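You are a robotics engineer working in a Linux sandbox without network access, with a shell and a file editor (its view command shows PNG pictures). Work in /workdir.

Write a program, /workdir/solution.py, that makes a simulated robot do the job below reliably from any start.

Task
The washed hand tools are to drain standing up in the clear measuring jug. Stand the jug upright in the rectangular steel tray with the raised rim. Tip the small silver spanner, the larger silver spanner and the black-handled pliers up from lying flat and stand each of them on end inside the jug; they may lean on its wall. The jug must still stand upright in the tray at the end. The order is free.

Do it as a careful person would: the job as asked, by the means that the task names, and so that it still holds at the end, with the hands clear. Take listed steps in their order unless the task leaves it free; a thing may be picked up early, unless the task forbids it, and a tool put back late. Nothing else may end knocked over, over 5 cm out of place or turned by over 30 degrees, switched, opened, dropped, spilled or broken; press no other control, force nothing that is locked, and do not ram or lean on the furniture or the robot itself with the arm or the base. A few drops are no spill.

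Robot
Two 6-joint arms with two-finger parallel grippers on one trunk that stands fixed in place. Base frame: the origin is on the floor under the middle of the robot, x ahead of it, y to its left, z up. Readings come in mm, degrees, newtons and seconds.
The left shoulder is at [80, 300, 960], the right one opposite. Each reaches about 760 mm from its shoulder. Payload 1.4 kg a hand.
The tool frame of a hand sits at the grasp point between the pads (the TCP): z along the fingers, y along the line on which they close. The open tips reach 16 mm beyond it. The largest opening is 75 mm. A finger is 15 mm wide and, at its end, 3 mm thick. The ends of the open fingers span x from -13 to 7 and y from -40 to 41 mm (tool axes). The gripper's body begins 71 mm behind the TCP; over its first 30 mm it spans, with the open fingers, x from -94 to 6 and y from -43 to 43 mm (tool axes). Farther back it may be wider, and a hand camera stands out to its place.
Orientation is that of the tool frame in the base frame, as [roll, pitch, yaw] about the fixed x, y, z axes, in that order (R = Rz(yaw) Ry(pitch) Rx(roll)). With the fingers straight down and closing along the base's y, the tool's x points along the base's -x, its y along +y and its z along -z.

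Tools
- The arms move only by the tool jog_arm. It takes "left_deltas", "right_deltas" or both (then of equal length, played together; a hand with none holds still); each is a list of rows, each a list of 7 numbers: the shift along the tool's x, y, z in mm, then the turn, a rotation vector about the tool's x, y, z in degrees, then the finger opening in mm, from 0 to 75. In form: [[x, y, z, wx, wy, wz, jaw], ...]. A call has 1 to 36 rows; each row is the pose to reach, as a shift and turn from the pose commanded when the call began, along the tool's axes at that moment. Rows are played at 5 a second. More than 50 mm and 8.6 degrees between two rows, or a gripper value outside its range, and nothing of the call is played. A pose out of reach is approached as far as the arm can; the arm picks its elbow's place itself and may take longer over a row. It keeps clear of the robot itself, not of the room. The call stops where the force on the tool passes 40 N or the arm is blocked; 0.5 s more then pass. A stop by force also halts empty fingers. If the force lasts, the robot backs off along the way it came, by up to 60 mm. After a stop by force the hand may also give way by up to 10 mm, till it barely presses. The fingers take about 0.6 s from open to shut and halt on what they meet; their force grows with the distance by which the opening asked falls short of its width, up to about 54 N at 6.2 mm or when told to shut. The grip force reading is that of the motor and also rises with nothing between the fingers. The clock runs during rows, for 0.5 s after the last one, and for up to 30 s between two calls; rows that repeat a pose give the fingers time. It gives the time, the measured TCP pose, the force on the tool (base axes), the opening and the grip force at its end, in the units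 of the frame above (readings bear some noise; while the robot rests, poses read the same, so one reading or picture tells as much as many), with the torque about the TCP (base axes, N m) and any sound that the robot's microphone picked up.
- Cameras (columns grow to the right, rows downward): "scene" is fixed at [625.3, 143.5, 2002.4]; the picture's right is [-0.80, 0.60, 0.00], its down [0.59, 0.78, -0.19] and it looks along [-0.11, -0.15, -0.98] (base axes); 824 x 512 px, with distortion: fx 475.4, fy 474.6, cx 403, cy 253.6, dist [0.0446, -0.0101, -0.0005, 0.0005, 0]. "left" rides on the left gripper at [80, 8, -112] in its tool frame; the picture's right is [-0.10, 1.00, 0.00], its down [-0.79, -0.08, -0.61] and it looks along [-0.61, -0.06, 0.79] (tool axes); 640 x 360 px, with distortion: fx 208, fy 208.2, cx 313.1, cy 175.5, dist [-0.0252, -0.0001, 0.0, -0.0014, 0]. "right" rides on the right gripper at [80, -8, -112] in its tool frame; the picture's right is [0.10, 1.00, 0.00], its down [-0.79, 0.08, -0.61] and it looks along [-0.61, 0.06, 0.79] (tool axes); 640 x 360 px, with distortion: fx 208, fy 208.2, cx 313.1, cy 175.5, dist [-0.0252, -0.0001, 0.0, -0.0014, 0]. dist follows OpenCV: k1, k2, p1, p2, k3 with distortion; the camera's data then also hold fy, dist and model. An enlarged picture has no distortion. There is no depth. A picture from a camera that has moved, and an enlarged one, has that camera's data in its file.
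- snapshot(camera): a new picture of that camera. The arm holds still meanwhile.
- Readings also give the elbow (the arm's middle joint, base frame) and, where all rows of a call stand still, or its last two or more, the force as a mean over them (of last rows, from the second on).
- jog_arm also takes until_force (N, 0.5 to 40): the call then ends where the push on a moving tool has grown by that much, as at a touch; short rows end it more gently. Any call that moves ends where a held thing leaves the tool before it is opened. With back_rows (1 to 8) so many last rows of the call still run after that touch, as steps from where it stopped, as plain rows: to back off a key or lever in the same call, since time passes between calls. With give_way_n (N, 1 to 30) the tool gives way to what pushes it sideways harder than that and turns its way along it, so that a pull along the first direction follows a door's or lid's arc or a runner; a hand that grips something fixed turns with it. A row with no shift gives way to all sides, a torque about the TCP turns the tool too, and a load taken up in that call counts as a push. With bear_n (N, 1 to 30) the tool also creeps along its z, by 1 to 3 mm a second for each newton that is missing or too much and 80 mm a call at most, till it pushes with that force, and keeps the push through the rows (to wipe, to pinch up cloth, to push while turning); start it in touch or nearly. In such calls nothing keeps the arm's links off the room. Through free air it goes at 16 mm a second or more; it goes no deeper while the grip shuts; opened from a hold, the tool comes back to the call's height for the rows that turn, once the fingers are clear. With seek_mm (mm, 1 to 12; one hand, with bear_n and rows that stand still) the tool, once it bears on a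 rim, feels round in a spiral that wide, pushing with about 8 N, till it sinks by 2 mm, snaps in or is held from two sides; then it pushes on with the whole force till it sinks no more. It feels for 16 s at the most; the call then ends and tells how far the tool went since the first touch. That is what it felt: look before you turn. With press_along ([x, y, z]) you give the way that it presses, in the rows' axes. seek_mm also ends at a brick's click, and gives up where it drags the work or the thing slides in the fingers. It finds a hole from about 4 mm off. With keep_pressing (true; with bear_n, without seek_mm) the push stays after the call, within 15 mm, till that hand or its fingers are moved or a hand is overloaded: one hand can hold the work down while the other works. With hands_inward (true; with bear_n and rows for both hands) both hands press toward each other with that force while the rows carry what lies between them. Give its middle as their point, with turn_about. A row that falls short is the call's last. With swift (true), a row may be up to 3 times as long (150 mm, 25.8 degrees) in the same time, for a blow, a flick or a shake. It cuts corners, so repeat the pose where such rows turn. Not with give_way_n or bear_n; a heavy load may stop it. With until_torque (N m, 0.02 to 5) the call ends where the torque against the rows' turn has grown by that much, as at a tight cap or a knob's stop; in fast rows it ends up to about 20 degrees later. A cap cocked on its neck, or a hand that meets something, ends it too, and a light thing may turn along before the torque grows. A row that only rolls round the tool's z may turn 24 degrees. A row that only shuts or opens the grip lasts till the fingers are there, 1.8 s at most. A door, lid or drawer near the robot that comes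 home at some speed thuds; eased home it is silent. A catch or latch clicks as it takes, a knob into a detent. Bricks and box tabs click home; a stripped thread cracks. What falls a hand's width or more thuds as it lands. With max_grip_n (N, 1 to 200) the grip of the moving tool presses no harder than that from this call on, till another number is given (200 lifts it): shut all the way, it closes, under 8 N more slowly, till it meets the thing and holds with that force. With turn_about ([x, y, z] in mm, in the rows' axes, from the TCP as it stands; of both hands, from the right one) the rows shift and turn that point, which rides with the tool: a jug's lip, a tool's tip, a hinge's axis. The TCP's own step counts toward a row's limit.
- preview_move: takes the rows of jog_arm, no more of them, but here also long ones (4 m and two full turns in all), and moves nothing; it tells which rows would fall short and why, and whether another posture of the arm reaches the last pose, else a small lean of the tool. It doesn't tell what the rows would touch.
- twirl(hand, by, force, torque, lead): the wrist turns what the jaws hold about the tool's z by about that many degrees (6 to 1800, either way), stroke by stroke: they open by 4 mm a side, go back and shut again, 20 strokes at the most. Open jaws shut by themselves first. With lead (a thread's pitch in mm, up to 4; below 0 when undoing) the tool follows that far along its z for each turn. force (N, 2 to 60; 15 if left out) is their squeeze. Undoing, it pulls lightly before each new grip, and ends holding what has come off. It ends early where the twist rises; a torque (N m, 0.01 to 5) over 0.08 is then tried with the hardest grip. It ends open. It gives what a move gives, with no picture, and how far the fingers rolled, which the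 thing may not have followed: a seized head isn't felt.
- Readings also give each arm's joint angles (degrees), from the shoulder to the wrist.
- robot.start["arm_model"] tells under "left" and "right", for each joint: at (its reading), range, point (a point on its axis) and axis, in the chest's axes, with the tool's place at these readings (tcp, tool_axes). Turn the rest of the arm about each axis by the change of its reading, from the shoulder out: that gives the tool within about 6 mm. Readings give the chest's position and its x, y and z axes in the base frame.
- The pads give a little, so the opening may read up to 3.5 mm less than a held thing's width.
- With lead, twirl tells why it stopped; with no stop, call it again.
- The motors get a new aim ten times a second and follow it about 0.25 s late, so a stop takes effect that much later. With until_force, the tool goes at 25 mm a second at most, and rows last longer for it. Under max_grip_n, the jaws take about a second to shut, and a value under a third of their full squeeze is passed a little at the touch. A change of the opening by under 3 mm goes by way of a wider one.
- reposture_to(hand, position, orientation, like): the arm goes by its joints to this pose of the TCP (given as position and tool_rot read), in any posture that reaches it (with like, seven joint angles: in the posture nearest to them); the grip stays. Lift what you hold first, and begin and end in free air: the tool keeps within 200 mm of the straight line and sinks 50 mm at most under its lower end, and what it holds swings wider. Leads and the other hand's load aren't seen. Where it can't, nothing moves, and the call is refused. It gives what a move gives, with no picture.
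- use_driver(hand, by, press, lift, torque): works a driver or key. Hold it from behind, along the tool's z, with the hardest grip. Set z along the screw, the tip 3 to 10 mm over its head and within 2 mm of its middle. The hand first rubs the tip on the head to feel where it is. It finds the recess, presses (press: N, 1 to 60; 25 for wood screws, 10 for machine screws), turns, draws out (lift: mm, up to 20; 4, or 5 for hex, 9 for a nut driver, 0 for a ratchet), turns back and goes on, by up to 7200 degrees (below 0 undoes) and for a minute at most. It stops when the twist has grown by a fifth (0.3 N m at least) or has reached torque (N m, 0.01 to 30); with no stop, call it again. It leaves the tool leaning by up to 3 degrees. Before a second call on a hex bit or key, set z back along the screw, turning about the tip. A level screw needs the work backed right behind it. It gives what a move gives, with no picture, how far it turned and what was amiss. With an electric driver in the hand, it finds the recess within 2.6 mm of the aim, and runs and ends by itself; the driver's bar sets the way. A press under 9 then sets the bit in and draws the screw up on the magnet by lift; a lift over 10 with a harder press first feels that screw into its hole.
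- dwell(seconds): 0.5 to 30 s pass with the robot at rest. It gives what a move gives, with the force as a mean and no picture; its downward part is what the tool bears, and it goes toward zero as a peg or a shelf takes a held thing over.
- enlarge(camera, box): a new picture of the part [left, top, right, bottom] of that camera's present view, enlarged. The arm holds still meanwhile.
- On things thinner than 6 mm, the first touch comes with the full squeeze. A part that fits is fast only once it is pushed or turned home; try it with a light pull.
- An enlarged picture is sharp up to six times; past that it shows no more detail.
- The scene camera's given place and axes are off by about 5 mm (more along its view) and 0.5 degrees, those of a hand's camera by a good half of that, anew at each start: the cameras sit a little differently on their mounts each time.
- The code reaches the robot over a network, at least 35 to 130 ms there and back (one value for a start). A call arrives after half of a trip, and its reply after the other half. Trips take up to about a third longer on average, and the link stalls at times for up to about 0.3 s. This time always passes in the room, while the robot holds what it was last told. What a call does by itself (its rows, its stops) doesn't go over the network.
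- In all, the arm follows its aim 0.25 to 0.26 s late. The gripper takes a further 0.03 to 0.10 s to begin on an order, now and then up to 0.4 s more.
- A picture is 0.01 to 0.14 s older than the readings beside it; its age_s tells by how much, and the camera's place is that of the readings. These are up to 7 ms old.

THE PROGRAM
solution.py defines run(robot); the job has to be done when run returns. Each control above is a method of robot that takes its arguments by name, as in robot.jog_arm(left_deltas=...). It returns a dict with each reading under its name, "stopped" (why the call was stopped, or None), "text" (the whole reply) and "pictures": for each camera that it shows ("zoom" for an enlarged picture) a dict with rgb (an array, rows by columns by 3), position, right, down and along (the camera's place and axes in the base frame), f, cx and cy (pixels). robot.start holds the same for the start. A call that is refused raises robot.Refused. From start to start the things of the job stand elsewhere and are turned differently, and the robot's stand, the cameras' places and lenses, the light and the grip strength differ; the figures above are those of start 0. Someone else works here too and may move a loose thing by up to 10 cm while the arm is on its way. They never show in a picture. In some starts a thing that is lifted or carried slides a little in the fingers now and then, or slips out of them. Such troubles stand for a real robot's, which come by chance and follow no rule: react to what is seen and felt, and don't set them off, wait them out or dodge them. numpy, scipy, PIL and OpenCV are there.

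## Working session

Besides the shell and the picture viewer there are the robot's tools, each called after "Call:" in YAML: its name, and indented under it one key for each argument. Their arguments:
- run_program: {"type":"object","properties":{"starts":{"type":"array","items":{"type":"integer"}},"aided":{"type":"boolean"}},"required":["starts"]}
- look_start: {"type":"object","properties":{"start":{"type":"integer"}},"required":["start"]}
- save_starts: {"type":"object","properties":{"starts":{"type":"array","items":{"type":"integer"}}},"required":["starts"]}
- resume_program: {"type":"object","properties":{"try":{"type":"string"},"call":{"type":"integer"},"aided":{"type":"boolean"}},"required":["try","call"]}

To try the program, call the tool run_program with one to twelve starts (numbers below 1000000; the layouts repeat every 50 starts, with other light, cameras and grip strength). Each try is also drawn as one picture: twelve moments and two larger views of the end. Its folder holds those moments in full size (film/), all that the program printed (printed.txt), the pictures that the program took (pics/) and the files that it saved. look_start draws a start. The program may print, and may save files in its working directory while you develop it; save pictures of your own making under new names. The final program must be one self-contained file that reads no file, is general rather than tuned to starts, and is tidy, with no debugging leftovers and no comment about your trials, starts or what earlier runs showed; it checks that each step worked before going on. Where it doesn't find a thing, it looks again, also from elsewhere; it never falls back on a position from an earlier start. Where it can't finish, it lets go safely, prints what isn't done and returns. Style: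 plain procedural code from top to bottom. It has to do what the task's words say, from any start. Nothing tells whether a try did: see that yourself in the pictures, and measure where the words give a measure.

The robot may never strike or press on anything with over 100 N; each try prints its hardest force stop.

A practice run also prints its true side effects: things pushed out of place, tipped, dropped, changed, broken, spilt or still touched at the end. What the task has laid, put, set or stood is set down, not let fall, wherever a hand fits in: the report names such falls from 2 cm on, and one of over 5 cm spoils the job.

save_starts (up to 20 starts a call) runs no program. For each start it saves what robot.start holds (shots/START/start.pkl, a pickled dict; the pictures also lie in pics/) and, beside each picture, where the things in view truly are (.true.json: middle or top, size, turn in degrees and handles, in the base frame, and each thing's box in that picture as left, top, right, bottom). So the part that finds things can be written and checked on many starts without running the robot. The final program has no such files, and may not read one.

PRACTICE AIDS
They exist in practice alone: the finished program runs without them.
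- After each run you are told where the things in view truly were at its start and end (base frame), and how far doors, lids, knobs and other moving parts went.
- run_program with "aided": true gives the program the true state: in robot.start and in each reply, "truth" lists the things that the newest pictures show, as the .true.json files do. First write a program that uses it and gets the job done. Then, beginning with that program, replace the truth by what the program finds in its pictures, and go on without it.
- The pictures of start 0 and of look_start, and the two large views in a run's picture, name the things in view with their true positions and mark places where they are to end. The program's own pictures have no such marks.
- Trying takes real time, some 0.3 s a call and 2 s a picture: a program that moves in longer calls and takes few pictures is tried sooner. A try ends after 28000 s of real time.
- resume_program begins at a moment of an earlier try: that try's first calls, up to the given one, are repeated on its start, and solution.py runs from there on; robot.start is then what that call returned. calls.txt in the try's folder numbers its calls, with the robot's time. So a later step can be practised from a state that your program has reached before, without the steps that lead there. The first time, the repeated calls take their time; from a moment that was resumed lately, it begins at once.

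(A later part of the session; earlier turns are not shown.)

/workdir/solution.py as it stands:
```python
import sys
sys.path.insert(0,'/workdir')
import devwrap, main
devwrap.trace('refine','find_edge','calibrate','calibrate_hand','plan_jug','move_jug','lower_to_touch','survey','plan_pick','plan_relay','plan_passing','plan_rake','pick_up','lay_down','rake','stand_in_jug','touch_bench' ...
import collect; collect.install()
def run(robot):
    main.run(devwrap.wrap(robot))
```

```bash
cd /workdir && ls && cat build.sh && wc -l src/* main.py solution.py
```

```text
__pycache__
build.sh
collect.py
dev.py
dev_solution.py
devwrap.py
exp_rake.py
fit1.py
fit2.py
fit3.py
hi.py
keep
kin.py
lg.py
main.py
manh.py
models.py
mv.py
pics
runs
shots
solution.py
src
src_v1
src_v2
src_v3
src_v4
start0
sub.py
summ.py
t_after.py
t_cal.py
t_cal2.py
t_cal3.py
t_droop.py
t_edge.py
t_find.py
t_fp.py
t_hang.py
t_hang2.py
t_hang3.py
t_hang4.py
t_hang5.py
t_hang6.py
t_hang7.py
t_held.py
t_held2.py
t_jt.py
t_jug.py
t_jug2.py
t_plan.py
t_rake.py
t_reach.py
t_rk3.py
t_side.py
t_stress.py
t_tilts.py
t_tools.py
t_up.py
cd /workdir; cat src/p*.py > main.py
   185 src/p1.py
   142 src/p2.py
   180 src/p3.py
   235 src/p4.py
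   269 src/p5.py
   124 src/p6.py
   253 src/p7.py
   168 src/p8.py
    92 src/p9.py
  1648 main.py
     7 solution.py
  3303 total
```

```bash
cd /workdir && cat src/p1.py src/p2.py
```

```text
"""Stand the measuring jug in the tray, then stand two spanners and the pliers in the jug.

Lengths are in mm and angles in degrees. A pose is a pair (position, rotation matrix) in the
base frame; the place of a thing on the bench is (x, y, yaw).
"""
import cv2
import numpy as np
from scipy.fft import fft2, ifft2, next_fast_len
from scipy.ndimage import map_coordinates
from scipy.optimize import least_squares, minimize
from scipy.spatial import cKDTree
from scipy.spatial.transform import Rotation

BENCH = 900.0
UP = np.array([0.0, 0.0, 1.0])
SIDE = {"left": 1.0, "right": -1.0}


# ---------------------------------------------------------------- geometry

def unit(v):
    v = np.asarray(v, float)
    return v / (np.linalg.norm(v, axis=-1, keepdims=True) + 1e-12)


def wrap(angle):
    return (angle + 180) % 360 - 180


def azimuth(v):
    return np.degrees(np.arctan2(v[1], v[0]))


def turn(vector):
    return Rotation.from_rotvec(vector, degrees=True).as_matrix()


def turn_vector(R):
    return Rotation.from_matrix(R).as_rotvec(degrees=True)


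def rot_x(angle):
    c, s = np.cos(np.radians(angle)), np.sin(np.radians(angle))
    return np.array([[1, 0, 0], [0, c, -s], [0, s, c]])


def rot_y(angle):
    c, s = np.cos(np.radians(angle)), np.sin(np.radians(angle))
    return np.array([[c, 0, s], [0, 1, 0], [-s, 0, c]])


def rot_z(angle):
    c, s = np.cos(np.radians(angle)), np.sin(np.radians(angle))
    return np.array([[c, -s, 0], [s, c, 0], [0, 0, 1]])


def on_bench(place):
    return np.array([place[0], place[1], BENCH]), rot_z(place[2])


def apply(pose, points):
    return np.asarray(points, float) @ pose[1].T + pose[0]


def chain(a, b):
    return a[0] + a[1] @ b[0], a[1] @ b[1]


def inverse(pose):
    return -pose[1].T @ pose[0], pose[1].T


def shifted(pose, shift):
    return pose[0] + shift, pose[1]


# ---------------------------------------------------------------- shapes of the things

JUG_HEIGHT, JUG_RIM, JUG_BASE = 145.0, 59.0, 49.7
JUG_FLOOR = 4.0
TRAY_HALF, TRAY_HEIGHT, TRAY_FLOOR = np.array([119.0, 89.0]), 18.0, 4.0


def arc(x, y, radius, z, start=0, end=360):
    a = np.radians(np.linspace(start, end, max(6, int(abs(end - start) / 6))))
    return np.c_[x + radius * np.cos(a), y + radius * np.sin(a), np.full(len(a), z)]


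def polyline(points, z):
    return np.c_[np.array(points, float), np.full(len(points), z)]


def outline(curves, step=2.0):
    """Evenly spaced points, their tangents and their weights along (curve, weight) pairs."""
    points, tangents, weights = [], [], []
    for curve, weight in curves:
        run = np.r_[0, np.cumsum(np.linalg.norm(np.diff(curve, axis=0), axis=1))]
        count = max(1, round(run[-1] / step))
        at = (np.arange(count) + 0.5) * run[-1] / count
        behind, ahead = (np.stack([np.interp(at + d, run, c) for c in curve.T], 1) for d in (-0.3, 0.3))
        points.append((behind + ahead) / 2)
        tangents.append(unit(ahead - behind))
        weights.append(np.full(count, float(weight)))
    return np.vstack(points), np.vstack(tangents), np.concatenate(weights)


def spanner_outline(ring, ring_out, ring_in, head, head_out, gap, half_widths, z):
    xs = [ring + 0.85 * ring_out, ring + ring_out + 8, head - head_out - 20, head - head_out - 8,
          head - 0.78 * head_out]
    mouth = np.degrees(np.arcsin(gap / head_out))
    curves = [(arc(ring, 0, ring_out, z + 1, 38, 322), 1), (arc(ring, 0, ring_in, z + 3), 1),
              (arc(head, 0, head_out, z, 15 + mouth, 140), 1), (arc(head, 0, head_out, z, 15 - mouth, -140), 1)]
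    for s in (1, -1):
        jaw = polyline([[-1, s * gap], [0.85 * head_out, s * gap]], z + 1) @ rot_z(15).T + [head, 0, 0]
        curves += [(polyline(np.c_[xs, s * np.array(half_widths)], z), 0.5), (jaw, 1)]
    return outline(curves)


HANDLE_A = np.array([[-88, 38.7], [-70, 38.7], [-60, 38.1], [-50, 36.1], [-40, 32.8], [-20, 24.3],
                     [0, 15.2], [13.5, 8.9]])
HANDLE_B = np.array([[-92.5, -12.3], [-80, -15.1], [-70, -17.1], [-60, -18.1], [-50, -18.2], [-40, -17.7],
                     [-20, -15.2], [0, -11.6], [13, -9.2]])


def pliers_outline():
    curves = [(arc(38.2, 0, 8.4, 9), 1)]
    for middle in (HANDLE_A, HANDLE_B):
        across = 5 * unit(np.gradient(middle, axis=0)) @ [[0, 1], [-1, 0]]
        one, other = middle + across, middle - across
        curves += [(polyline(one, 6), 0.7), (polyline(other, 6), 0.7),
                   (polyline([one[0], other[0]], 6), 2), (polyline([one[-1], other[-1]], 7), 1)]
    for edge in ([[14.4, 10.4], [30, 5]], [[12, 4.7], [22, 0.5]], [[12, -5.2], [30, 3.5]],
                 [[15, -10.9], [31, -5]], [[44, 7], [49.5, 8.4], [80, 4.7]], [[44, -7.4], [49.5, -7.9], [78, -4.5]],
                 [[80, 3.1], [87, 3.2]], [[78.5, -3], [86, -3.2]], [[55, 0], [78, 0]]):
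        curves.append((polyline(edge, 7), 1))
    return outline(curves)


def tray_outline(eye=None):
    """The tray's rim; with the eye's place in its frame, also the foot of the walls that face the eye."""
    corners = [arc(*(signs * (TRAY_HALF - 12)), 12, TRAY_HEIGHT - 1, 90 * i, 90 * i + 90)
               for i, signs in enumerate(np.array([[1, 1], [-1, 1], [-1, -1], [1, -1]]))]
    points, tangents, weights = outline([(np.vstack(corners + [corners[0][:1]]), 1)], 5)
    inward = np.cross(UP, tangents)
    facing = ((eye - points) * inward).sum(1) > 0 if eye is not None else np.zeros(len(points), bool)
    foot = points + 6.5 * inward - 10.5 * UP
    return np.vstack([points, foot[facing]]), np.vstack([tangents, tangents[facing]]), np.r_[weights, weights[facing]]


def jug_outline(eye=None):
    """The jug's edges, its handle toward +x; with the eye's place in its frame, also its flanks."""
    spout = [[-41.7, 41.7], [-56, 23.5], [-67, 9.5], [-71, 3], [-71, -3], [-67, -9.5], [-56, -23.5], [-41.7, -41.7]]
    curves = [(arc(0, 0, JUG_RIM, JUG_HEIGHT - 1, -135, 135), 1), (polyline(spout, JUG_HEIGHT - 1), 1.5),
              (arc(0, 0, JUG_BASE, 3), 0.7), (arc(0, 0, 41.5, 2), 0.3)]
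    curves += [(polyline([[62, y], [88, y]], 133), 2) for y in (11, -11)]
    if eye is not None:
        bar = np.array([94.0, 0, 0])
        section = np.array([6.5, 11, 0])
        across = section * unit(section * np.cross(UP, eye - bar))
        curves += [(bar + s * across + np.outer([35, 120], UP), 0.5) for s in (1, -1)]
        reach = JUG_BASE + (JUG_RIM - JUG_BASE) * eye[2] / JUG_HEIGHT
        if np.hypot(eye[0], eye[1]) > 1.1 * reach:
            spread = np.degrees(np.arccos(reach / np.hypot(eye[0], eye[1])))
            flank = np.array([[JUG_BASE, 0, 5], [JUG_RIM - 2, 0, 120]])
            curves += [(flank @ rot_z(azimuth(eye) + s * spread).T, 0.5) for s in (1, -1)]
    return outline(curves, 4)


OUTLINES = {
    "small spanner": spanner_outline(-62.3, 8.2, 5.7, 61, 11.5, 5.1, [5.2, 4.5, 5.4, 6.3, 7.4], 3.5),
    "large spanner": spanner_outline(-76.2, 10.8, 7.3, 75, 15, 6.6, [6.9, 6.1, 7.2, 8.3, 9.7], 4.5),
    "pliers": pliers_outline(),
    "tray": tray_outline(),
    "jug": jug_outline(),
}
TOOLS = ("small spanner", "large spanner", "pliers")


def shape_of(name, flipped=False):
    """The outline of a thing; a flipped tool lies on its other face."""
    points, tangents, weights = OUTLINES[name]
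    mirror = [1, -1 if flipped else 1, 1]
    return points * mirror, tangents * mirror, weights


# ---------------------------------------------------------------- pictures

def project(picture, points):
    """Pixel places of points; those behind the camera or far to its side land outside the picture."""
    d = np.asarray(points, float) - picture["position"]
    depth = np.maximum(d @ picture["along"], 1e-3)
    x, y = np.clip(d @ picture["right"] / depth, -2.4, 2.4), np.clip(d @ picture["down"] / depth, -2, 2)
    if "dist" in picture:
        k1, k2, p1, p2, k3 = picture["dist"]
        r = np.minimum(x * x + y * y, 4)
        gain = 1 + r * (k1 + r * (k2 + r * k3))
        x, y = x * gain + 2 * p1 * x * y + p2 * (r + 2 * x * x), y * gain + p1 * (r + 2 * y * y) + 2 * p2 * x * y
    return np.stack([picture["cx"] + picture["f"] * x, picture["cy"] + picture.get("fy", picture["f"]) * y], -1)


def visible(picture, pixels, border=3):
    """Which of these pixels lie in the picture and are not hidden by the robot."""
    rows, columns = picture["rgb"].shape[:2]
    seen = ((pixels >= border) & (pixels < [columns - border, rows - border])).all(-1)
    if "hidden" in picture:
        seen[seen] = ~picture["hidden"][tuple(pixels[seen][:, ::-1].astype(int).T)]
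    return seen


def log_grey(picture):
    return np.log(picture["rgb"].astype(np.float32).mean(2) + 12)


def edge_field(grey, valid=None, blur=1.0):
    """Edge directions as complex numbers of doubled angle, of length 1 at clear edges."""
    grey = cv2.GaussianBlur(grey, (0, 0), blur)
    slope = cv2.Sobel(grey, cv2.CV_32F, 1, 0) + 1j * cv2.Sobel(grey, cv2.CV_32F, 0, 1)
    valid = np.ones(grey.shape, bool) if valid is None else valid
    size = np.abs(slope).astype(np.float32)
    nearby = cv2.resize(cv2.medianBlur(size[::6, ::6].copy(), 5), size.shape[::-1])
    noise = 2.5 * np.minimum(nearby, np.median(size[valid])) + 0.008
    return (-slope ** 2 / (size ** 2 + noise ** 2) * valid).astype(np.complex64)


def smooth(field, sigma):
    return cv2.GaussianBlur(field.real.copy(), (0, 0), sigma) + 1j * cv2.GaussianBlur(field.imag.copy(), (0, 0), sigma)


def edges(picture, spread):
    """The picture's edge field, spread over so many pixels."""
    cache = picture.setdefault("edges", {})
    if 0 not in cache:
        cache[0] = edge_field(log_grey(picture))
    if spread not in cache:
        cache[spread] = smooth(cache[0], spread)
    return cache[spread]


def match(picture, shape, pose, spread):
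    """How well the picture's edges follow the shape at this pose: about 0 by chance, 1 at best."""
    points, tangents, weights = shape
    pixels = project(picture, apply(pose, points))
    step = project(picture, apply(pose, points + 0.3 * tangents)) - pixels
    seen = visible(picture, pixels)
    direction = np.exp(-2j * np.arctan2(step[seen, 1], step[seen, 0]))
    found = map_coordinates(edges(picture, spread), pixels[seen, ::-1].T, order=1)
    least_seen = picture.get("least seen", 0.6) * weights.sum()
    return float((found * direction).real @ weights[seen] / max(weights[seen].sum(), least_seen))


def best_fit(score, scales, spreads, draws=0, pull=0.002):
    """The parameters near zero, of about these sizes, that give the best score(parameters, spread)."""
    scales = np.array(scales, float)
    starts = np.vstack([np.zeros(len(scales)), np.random.default_rng(0).normal(size=(draws, len(scales)))])
    ranked = sorted(starts, key=lambda s: pull * s @ s - score(s * scales, spreads[0]))
    results = []
    for x in ranked[:3]:
        for spread in spreads:
            simplex = x + np.vstack([np.zeros(len(x)), np.eye(len(x))]) * 0.4 * (spread + 0.5) / (spreads[0] + 0.5)
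            result = minimize(lambda s: pull * s @ s - score(s * scales, spread), x, method="Nelder-Mead",
                              options={"initial_simplex": simplex, "xatol": 0.02, "fatol": 1e-3})
            x = result.x
        results.append((result.fun, x * scales))
    x = min(results, key=lambda r: r[0])[1]
    return x, score(x, spreads[-1])


# ---------------------------------------------------------------- finding things

AREA = np.array([[270.0, -680.0], [830.0, 680.0]])
CELL = 2


def plan_field(pictures, height):
    """The edge field of a level plane over the work area, rows along y and columns along x."""
    xs, ys = (np.arange(low, high) for low, high in AREA.T)
    grid = np.stack([*np.meshgrid(xs, ys), np.full((len(ys), len(xs)), height)], -1)
    total, cover = 0, 1e-6
    for picture in pictures:
        pixels = project(picture, grid).astype(np.float32)
        valid = visible(picture, pixels, 5)
        if valid.any():
            grey = cv2.remap(log_grey(picture), pixels, None, cv2.INTER_LINEAR, borderMode=cv2.BORDER_REPLICATE)
            total, cover = total + edge_field(grey, valid), cover + valid
    field = smooth(total / cover + np.zeros(grid.shape[:2], np.complex64), 1.2)
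    return field[::CELL, ::CELL]


def search(pictures, name, flipped=False, count=5, fields=None):
    """The places in the work area where the pictures look most like the thing, best first."""
    points, tangents, weights = shape_of(name, flipped)
    fields = {} if fields is None else fields
    layers = np.where(points[:, 2] > 100, JUG_HEIGHT - 3, np.where(points[:, 2] > 15, TRAY_HEIGHT, 4))
    columns, rows = ((AREA[1] - AREA[0]) / CELL).astype(int)
    size = next_fast_len(rows + 40), next_fast_len(columns + 40)
    for layer in set(layers) - set(fields):
        fields[layer] = fft2(plan_field(pictures, BENCH + layer).astype(np.complex64), size)
    best, best_yaw = np.full((rows, columns), -1.0), np.zeros((rows, columns))
    for yaw in np.arange(0, 180 if name == "tray" else 360, 6 if name == "jug" else 3):
        cells = np.round(points @ rot_z(yaw).T / CELL).astype(int)
        directions = np.exp(2j * np.radians(azimuth(tangents.T) + yaw)) * weights / weights.sum()
        spectrum = 0
        for layer in set(layers):
            stamp, part = np.zeros(size, np.complex64), layers == layer
            np.add.at(stamp, (cells[part, 1], cells[part, 0]), directions[part])
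            spectrum = spectrum + fields[layer] * fft2(stamp).conj()
        score = ifft2(spectrum).real[:rows, :columns]
        best_yaw[score > best] = yaw
        best = np.maximum(best, score)
    found = []
    for _ in range(count):
        row, column = np.unravel_index(best.argmax(), best.shape)
        found.append((best[row, column], np.r_[AREA[0] + CELL * np.array([column, row]), best_yaw[row, column]]))
        best[max(row - 5, 0):row + 6, max(column - 5, 0):column + 6] = -1
    return found


def refine(picture, name, place, flipped=False, reach=(2.5, 2.5, 2.0), draws=0):
    """The place near the given one at which the thing fits the picture best, and how well it fits."""
    shape = shape_of(name, flipped)
    if name == "jug":
        shape = jug_outline(apply(inverse(on_bench(place)), picture["position"]))
    x, score = best_fit(lambda x, spread: match(picture, shape, on_bench(place + x), spread),
                        reach, (3, 1), draws)
    return score, place + x
```

```bash
cd /workdir && cat src/p3.py src/p4.py
```

```text
# ---------------------------------------------------------------- the arms

JOINT_LOW = np.array([-148.0, -88.0, 30.0, -88.0, 2.0, -118.0])
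JOINT_HIGH = np.array([173.0, 118.0, 175.0, 88.0, 178.0, 118.0])
UPPER_ARM, FOREARM, WRIST, TCP = 264.0, np.array([-60.0, 0, 245.0]), 73.8, np.array([44.0, 0, 166.6])
MAST = np.zeros(3)
PARKED = np.array([-70.0, -15.0, 95.0, 70.0, 90.0, 0.0])


def arm_base(hand):
    return np.array([60.0, 300.0 * SIDE[hand], 960.0])


def forward(hand, q):
    """The pose of the hand at these six joint angles."""
    s = SIDE[hand]
    heading = rot_z(-s * q[0])
    R = rot_y(q[1] + q[2] + q[3])
    wrist = [20, 0, 0] + UPPER_ARM * rot_y(q[1])[:, 2] + rot_y(q[1] + q[2]) @ FOREARM + WRIST * R[:, 2]
    R = heading @ R @ rot_x(-s * (q[4] - 90)) @ rot_z(-s * q[5])
    return arm_base(hand) + heading @ wrist + R @ TCP, R


def backward(hand, pose):
    """The joint angles for a pose of the hand, or None where the arm is too short."""
    s = SIDE[hand]
    wrist = pose[0] - pose[1] @ TCP - arm_base(hand)
    heading = azimuth(wrist)
    M = rot_z(-heading) @ pose[1]
    pitch = np.arctan2(M[0, 2], M[2, 2]) % (2 * np.pi)
    out, up = np.hypot(wrist[0], wrist[1]) - 20 - WRIST * np.sin(pitch), wrist[2] - WRIST * np.cos(pitch)
    span, forearm = np.hypot(out, up), np.hypot(FOREARM[0], FOREARM[2])
    if not 100 < span < UPPER_ARM + forearm:
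        return None
    shoulder = np.arctan2(out, up) - np.arccos((span ** 2 + UPPER_ARM ** 2 - forearm ** 2) / (2 * UPPER_ARM * span))
    elbow = (np.arccos((span ** 2 - UPPER_ARM ** 2 - forearm ** 2) / (2 * UPPER_ARM * forearm))
             + np.arctan2(-FOREARM[0], FOREARM[2]))
    rest = np.degrees([shoulder, elbow, pitch - shoulder - elbow, s * np.arcsin(M[1, 2]), -s * np.arctan2(M[1, 0], M[1, 1])])
    return np.r_[-s * heading, rest] + [0, 0, 0, 0, 90, 0]


def new_arm(hand):
    """An arm's state: its calibration, the pose last commanded, the opening and the last reply."""
    return {"hand": hand, "offsets": np.zeros(6), "shift": np.zeros(3), "aim": None, "jaw": 75.0, "reply": None}


def true_pose(arm, q):
    return shifted(forward(arm["hand"], q + arm["offsets"]), arm["shift"])


def joints_for(arm, pose):
    q = backward(arm["hand"], shifted(pose, -arm["shift"]))
    return None if q is None else q - arm["offsets"]


def slack(arm, pose):
    """By how many degrees the tightest joint is short of its end at this pose."""
    q = joints_for(arm, pose)
    return -99.0 if q is None else float(np.minimum(q - JOINT_LOW, JOINT_HIGH - q).min())


def read_pose(arm):
    hand, reply = arm["hand"], arm["reply"]
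    return np.array(reply[hand + "_position"]), Rotation.from_euler("xyz", reply[hand + "_tool_rot"], degrees=True).as_matrix()


def read_joints(arm):
    return np.delete(np.array(arm["reply"][arm["hand"] + "_joint angles"]), 2)


def hand_pose(arm):
    return true_pose(arm, read_joints(arm))


def finger_points(opening, side):
    sections = [(16, -5, 3), (4, -16, 5), (-8, -27, 8), (-20, -38, 11), (-32, -50, 15), (-48, -70, 20),
                (-60, -100, 25), (-70, -100, 25)]
    return np.array([[x, side * (opening / 2 + d), z] for z, back, thickness in sections
                     for x in np.linspace(6.5, back, int((6.5 - back) / 25) + 2) for d in (0, thickness)])


PALM = np.array([[x, y, z] for x in (7, -25, -60, -95) for y in (-43, -20, 0, 20, 43) for z in (-68, -90)], float)
MOTORS = np.vstack([arc(-44, 0, 31, z)[:-1:7] for z in (-115, -150, -195)])
CAMERA = np.array([[x, y, z] for x, z in ((107, -124), (88, -139), (93, -104), (74, -119), (45, -112), (15, -112))
                   for y in (-20, 0, 20)], float)


def hand_points(opening):
    return np.vstack([finger_points(opening, 1), finger_points(opening, -1), PALM, MOTORS, CAMERA])


def covered(picture, bodies):
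    """The mask of the pixels that these convex bodies, each given by points, cover in a picture."""
    mask = np.zeros(picture["rgb"].shape[:2], np.uint8)
    for points in bodies:
        cv2.fillConvexPoly(mask, cv2.convexHull(project(picture, points).astype(np.int32)), 1)
    return cv2.dilate(mask, np.ones((11, 11), np.uint8)) > 0


def gripper_bodies(opening):
    return [finger_points(opening, 1), finger_points(opening, -1), np.vstack([PALM, MOTORS[:9]])]


def moved_picture(picture, motion):
    """The same picture, its camera's pose changed by a rigid motion."""
    axes = {axis: motion[1] @ picture[axis] for axis in ("right", "down", "along")}
    return {**picture, **axes, "position": apply(motion, picture["position"])}


def hand_view(picture, hand, q, opening):
    """A hand camera's picture with the camera given in the tool frame and the hand masked out."""
    view = moved_picture(picture, inverse(forward(hand, q)))
    return {**view, "q": q, "edges": {}, "hidden": covered(view, gripper_bodies(opening))}


# ---------------------------------------------------------------- calibration of a hand

def straight_lines(view):
    """The picture's straight edges, as normals of their planes of sight (tool axes) and lengths."""
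    grey = (255 * (view["rgb"].mean(2) / 255) ** 0.55).astype(np.uint8)
    ends = cv2.createLineSegmentDetector(cv2.LSD_REFINE_STD, 0.8, 0.6, 1.2).detect(grey)[0].reshape(-1, 2, 2)
    lengths = np.linalg.norm(ends[:, 0] - ends[:, 1], axis=1)
    middles = np.clip(ends.mean(1), 0, np.array(grey.shape[::-1]) - 1).astype(int)
    keep = (lengths > 16) & ~view["hidden"][middles[:, 1], middles[:, 0]]
    lens = np.array([[view["f"], 0, view["cx"]], [0, view["fy"], view["cy"]], [0, 0, 1]])
    flat = cv2.undistortPoints(ends[keep].reshape(-1, 1, 2).astype(float), lens, np.array(view["dist"], float))
    rays = flat.reshape(-1, 2, 2) @ np.array([view["right"], view["down"]]) + view["along"]
    return unit(np.cross(rays[:, 0], rays[:, 1])), lengths[keep]


def calibrate_turn(arm, views, tray_yaw):
    """Joint offsets with which the straight edges run along the room's and the tray's axes."""
    directions = np.hstack([np.eye(3), rot_z(tray_yaw)[:, :2]])
    lines = [straight_lines(view) for view in views]
    lengths = np.concatenate([line[1] for line in lines])
    spread = np.array([[0.8, 0, 0, 0], [0, 0.3, 0, 0], [0, 0.3, 0, 0], [0, 2.4, 0, 0], [0, 0, 2.5, 0], [0, 0, 0, 4.0]])

    def score(x, tolerance):
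        normals = np.vstack([line[0] @ forward(arm["hand"], view["q"] + spread @ x)[1].T
                             for view, line in zip(views, lines)])
        miss = np.abs(normals @ directions).min(1) / (0.004 * tolerance + 0.25 / lengths)
        return np.average(np.exp(-0.5 * miss ** 2), weights=np.minimum(lengths, 100))

    x, fit = best_fit(score, np.ones(4), (5, 2.5, 1), draws=600)
    return spread @ x, fit


def seen_near(view, pose, things):
    """One shape, in the base frame, of all the edges of the things near a hand at this pose."""
    parts = []
    for name, thing in things.items():
        frame = on_bench(thing["place"])
        eye = apply(chain(inverse(frame), pose), view["position"])
        points, tangents, weights = tray_outline(eye) if name == "tray" else shape_of(name, thing["flipped"])
        parts.append((apply(frame, points), tangents @ frame[1].T, weights / weights.sum() * (3 if name == "tray" else 1)))
    points, tangents, weights = (np.concatenate(part) for part in zip(*parts))
    near = np.linalg.norm(points - pose[0], axis=1) < 350
    return points[near], tangents[near], weights[near]


def calibrate(arm, views, things):
    """Sets the arm's joint offsets and shift so that its views agree with the scene; gives the fit."""
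    offsets, turn_fit = calibrate_turn(arm, views, things["tray"]["place"][2])
    shapes = [seen_near(view, forward(arm["hand"], view["q"] + offsets), things) for view in views]

    def varied(x):
        return {**arm, "shift": x[:3], "offsets": offsets + [x[3], x[4], x[5], x[6] - x[4] - x[5], x[7], x[8]]}

    def score(x, spread):
        trial = varied(np.r_[x, np.zeros(9 - len(x))])
        return np.mean([match(view, shape, inverse(true_pose(trial, view["q"])), spread)
                        for view, shape in zip(views, shapes)])

    shift, _ = best_fit(score, (12, 12, 10), (4, 2, 1), draws=900)
    x, fit = best_fit(lambda x, spread: score(x + np.r_[shift, np.zeros(6)], spread),
                      (5, 5, 3, 0.25, 0.6, 0.6, 0.25, 0.25, 0.25), (2.5, 1))
    arm.update(varied(x + np.r_[shift, np.zeros(6)]))
    return turn_fit, fit


# ---------------------------------------------------------------- room to move

def box_distance(points, low, high):
    beyond = np.maximum(np.array(low) - points, points - np.array(high))
    return np.linalg.norm(np.maximum(beyond, 0), axis=1) + np.minimum(beyond.max(1), 0)


def jug_distance(points, place):
    """Distances from the jug's wall, handle and spout."""
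    p = apply(inverse(on_bench(place)), points) - TRAY_FLOOR * UP
    radius = np.interp(p[:, 2], [0, JUG_HEIGHT], [JUG_BASE, JUG_RIM])
    wall = np.hypot(np.hypot(p[:, 0], p[:, 1]) - radius, np.maximum(p[:, 2] - JUG_HEIGHT, 0))
    handle, spout = box_distance(p, (60, -11, 28), (101, 11, 138)), box_distance(p, (-72, -14, 125), (-60, 14, 145))
    return np.minimum.reduce([wall, handle, spout])


def tray_distance(points, place):
    """Distances from the tray's rim."""
    p = apply(inverse(on_bench(place)), points)
    aside = box_distance(p[:, :2], 2 - TRAY_HALF, TRAY_HALF - 2)
    return np.hypot(aside, np.maximum(p[:, 2] - TRAY_HEIGHT, 0)) - 3


def tool_points(name, thing):
    return shape_of(name, thing["flipped"])[0][::3]


def tool_distance(points, name, thing, pose):
    return cKDTree(tool_points(name, thing)).query(apply(inverse(pose), points), distance_upper_bound=80)[0].min() - 3


def clearance(world, points, names):
    """The least distance between these points and the named things."""
    things, least = world["things"], 999.0
    for name in names:
        if name in TOOLS and name in things:
            least = min(least, tool_distance(points, name, things[name], on_bench(things[name]["place"])))
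        elif name in world["standing"] and "jug" in things:
            thing = world["standing"][name]
            least = min(least, tool_distance(points, name, thing, chain(on_bench(things["jug"]["place"]), thing["pose"])))
        elif name in things:
            least = min(least, (jug_distance if name == "jug" else tray_distance)(points, things[name]["place"]).min())
    return least


def all_but(*names):
    return [name for name in OUTLINES if name not in names]


def open_space(world, points, floor, names):
    """The least distance from the things, from a level and from the back and the ends of the bench."""
    back = box_distance(points, (world["edge"] + 420, -2000, 0), (2000, 2000, BENCH + 300))
    ends = box_distance(np.abs(points), (world["edge"], 720, 0), (2000, 2000, BENCH + 100))
    return min(clearance(world, points, names), points[:, 2].min() - floor, back.min(), ends.min())


# ---------------------------------------------------------------- moving an arm

def eased(start, path):
    """The same path with shorter steps at its ends, so that the soft joints swing less."""
    speeds = np.minimum(1, np.minimum(np.arange(1, len(path) + 5), np.arange(len(path) + 4, 0, -1)) / 5)
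    along = np.cumsum(speeds) / speeds.sum() * len(path)
    return np.stack([np.interp(along, np.arange(len(path) + 1), joint) for joint in np.vstack([start, path]).T], 1)


def play(robot, arm, path, opening=None):
    """Moves the arm through these joint angles; False where it was stopped on the way."""
    hand = arm["hand"]
    arm["jaw"] = arm["jaw"] if opening is None else float(opening)
    while len(path):
        back = inverse(forward(hand, arm["aim"]))
        turned = [np.linalg.norm(turn_vector(back[1] @ forward(hand, q)[1])) > 130 for q in path[:32]]
        count = (turned + [True]).index(True)
        part, path = eased(arm["aim"], path[:count]) if count > 1 else path[:1], path[count:]
        steps = [chain(back, forward(hand, q)) for q in part]
        rows = [[*map(float, p), *map(float, turn_vector(R)), arm["jaw"]] for p, R in steps]
        arm["reply"], arm["aim"] = robot.jog_arm(**{hand + "_deltas": rows}), part[-1]
        if arm["reply"]["stopped"]:
            arm["aim"] = read_joints(arm)
            return False
    return True


def joint_steps(hand, start, goal, step=35):
    """Joint angles from the start to the goal, so close that the hand makes short, even steps."""
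    poses = [forward(hand, q) for q in np.linspace(start, goal, 9)]
    need = max(max(np.linalg.norm(a[0] - b[0]) / step, np.linalg.norm(turn_vector(a[1].T @ b[1])) / 6)
               for a, b in zip(poses, poses[1:]))
    return list(np.linspace(start, goal, int(8 * need) + 2)[1:])


def steps_through(arm, waypoints, step=35):
    waypoints = [arm["aim"], *waypoints]
    legs = [(a, b) for a, b in zip(waypoints, waypoints[1:]) if np.abs(a - b).max() > 0.01]
    return [q for a, b in legs for q in joint_steps(arm["hand"], a, b, step)] or [waypoints[-1]]


def within_reach(arm, pose, most=60):
    """The pose itself or, where the arm needs it, the pose with the fingers leaning outward."""
    axis = unit(np.cross(pose[0] - arm_base(arm["hand"]), UP))
    for lean in range(most):
        leaning = pose[0], turn(axis * lean) @ pose[1]
        if slack(arm, leaning) > 0.5:
            return leaning
    return None


def aimed_pose(arm):
    return true_pose(arm, arm["aim"])


def poses_between(start, goal, count):
    twist = turn_vector(goal[1] @ start[1].T)
    return [(start[0] + t * (goal[0] - start[0]), turn(t * twist) @ start[1]) for t in np.arange(1, count + 1) / count]


def follow(robot, arm, poses, step=20, opening=None):
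    """Moves the hand through these poses; False where one is out of reach or the move was stopped."""
    poses = [within_reach(arm, pose) for pose in poses]
    if any(pose is None for pose in poses):
        return False
    return play(robot, arm, steps_through(arm, [joints_for(arm, pose) for pose in poses], step), opening)


def move(robot, arm, pose, step=20, opening=None):
    """Moves the hand to a pose along a straight line."""
    start = aimed_pose(arm)
    count = int(np.linalg.norm(pose[0] - start[0]) / step) + 1
    return follow(robot, arm, poses_between(start, pose, count), step + 1, opening)


def move_by(robot, arm, shift, step=20):
    return move(robot, arm, shifted(aimed_pose(arm), shift), step)


def grip_width(arm):
    return arm["reply"][arm["hand"] + "_grip_width"]


def holding(arm):
    return arm["jaw"] == 0 and grip_width(arm) > 2.5


def set_jaws(robot, arm, opening):
    play(robot, arm, [arm["aim"]], opening)


def lag(arm):
    """Where the hand is, counted from where it was told to be."""
    return hand_pose(arm)[0] - aimed_pose(arm)[0]


def lower_to_touch(robot, arm, lowest, press, highest=np.inf):
    """Goes down in short steps till the hand stays so far above its command; False where it felt nothing.

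    Above the highest place for a touch, only a firm stop counts: the joints' friction feels like a light one.
    """
    heights = [hand_pose(arm)[0][2]]
    while heights[-1] > lowest and lag(arm)[2] < press + 12 and move_by(robot, arm, -4 * UP):
        heights.append(hand_pose(arm)[0][2])
        if len(heights) > 2 and heights[-3] - heights[-1] < 3 and lag(arm)[2] > press and heights[-1] < highest:
            return True
    return lag(arm)[2] >= press + 12


def let_go(robot, arm):
    """Sets down whatever the hand still holds, right where it is, and lifts the hand off it."""
    if holding(arm):
        lower_to_touch(robot, arm, BENCH, 6)
        set_jaws(robot, arm, 40)
        move_by(robot, arm, 65 * UP, 12)


def route(world, arm, goal, floor, load):
    """Waypoints to the goal on which the hand and its load stay clear, raised no more than needed."""
    points = np.vstack([hand_points(arm["jaw"]), *([load[1]] if load else [])])
    names = all_but(load[0]) if load else all_but()
    ends = [true_pose(arm, q) for q in (arm["aim"], goal)]
    end_room = [open_space(world, apply(pose, points), floor, names) for pose in ends]

    def shortfall(q):
        pose = true_pose(arm, q)
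        need = min(45 if load else 30, *(room - 6 + 0.25 * np.linalg.norm(pose[0] - end[0]) for room, end in zip(end_room, ends)))
        return need - open_space(world, apply(pose, points), floor, names)

    raises, raising = (0, 6, 12, 20, 30, 42, 60, 80), np.array([0, 0.6, 0.7, 0, 0, 0])
    best = np.inf, None
    for first, last in sorted(((a, b) for a in raises for b in raises), key=sum):
        waypoints = [np.maximum(q - up * raising, JOINT_LOW + 1) for q, up in ((arm["aim"], first), (goal, last))]
        worst = max(shortfall(q) for q in steps_through(arm, waypoints + [goal]))
        best = min(best, (worst, waypoints + [goal]), key=lambda b: b[0])
        if worst <= 0:
            break
    return best[1]


def travel(robot, world, arm, pose, floor=BENCH, load=None, opening=None):
    """Takes the hand to a pose round the things; a load is (name, its points in the tool frame)."""
    pose = within_reach(arm, pose)
    if pose is None:
        return False
    waypoints = route(world, arm, joints_for(arm, pose), floor, load)
    return play(robot, arm, steps_through(arm, waypoints, 25 if load else 40), opening)


def settle_parked(robot, arm):
    """Sets the arm's command to the parked pose outright, which clears any error left by a stop."""
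    position, R = forward(arm["hand"], PARKED)
    angles = Rotation.from_matrix(R).as_euler("xyz", degrees=True)
    arm["reply"] = robot.reposture_to(hand=arm["hand"], position=position.tolist(), orientation=angles.tolist())
    arm["aim"] = PARKED


def park(robot, world, arm):
    """Takes the empty hand up and out of the scene camera's view of the bench."""
    if arm["aim"] is not PARKED:
        travel(robot, world, arm, true_pose(arm, PARKED), BENCH + JUG_HEIGHT)
        settle_parked(robot, arm)


def clear_hands(robot, world):
    for arm in world["arms"].values():
        let_go(robot, arm)
    for arm in sorted(world["arms"].values(), key=lambda arm: arm["jaw"]):
        park(robot, world, arm)


def first_parking(robot, arms):
    rows = [[10 * i, 0, -30 * i, 0, 0, 0, 75] for i in range(1, 5)]
    for hand, arm in arms.items():
        if robot.start[hand + "_position"][2] < BENCH + 100:
            robot.jog_arm(**{hand + "_deltas": rows})
        settle_parked(robot, arm)
```

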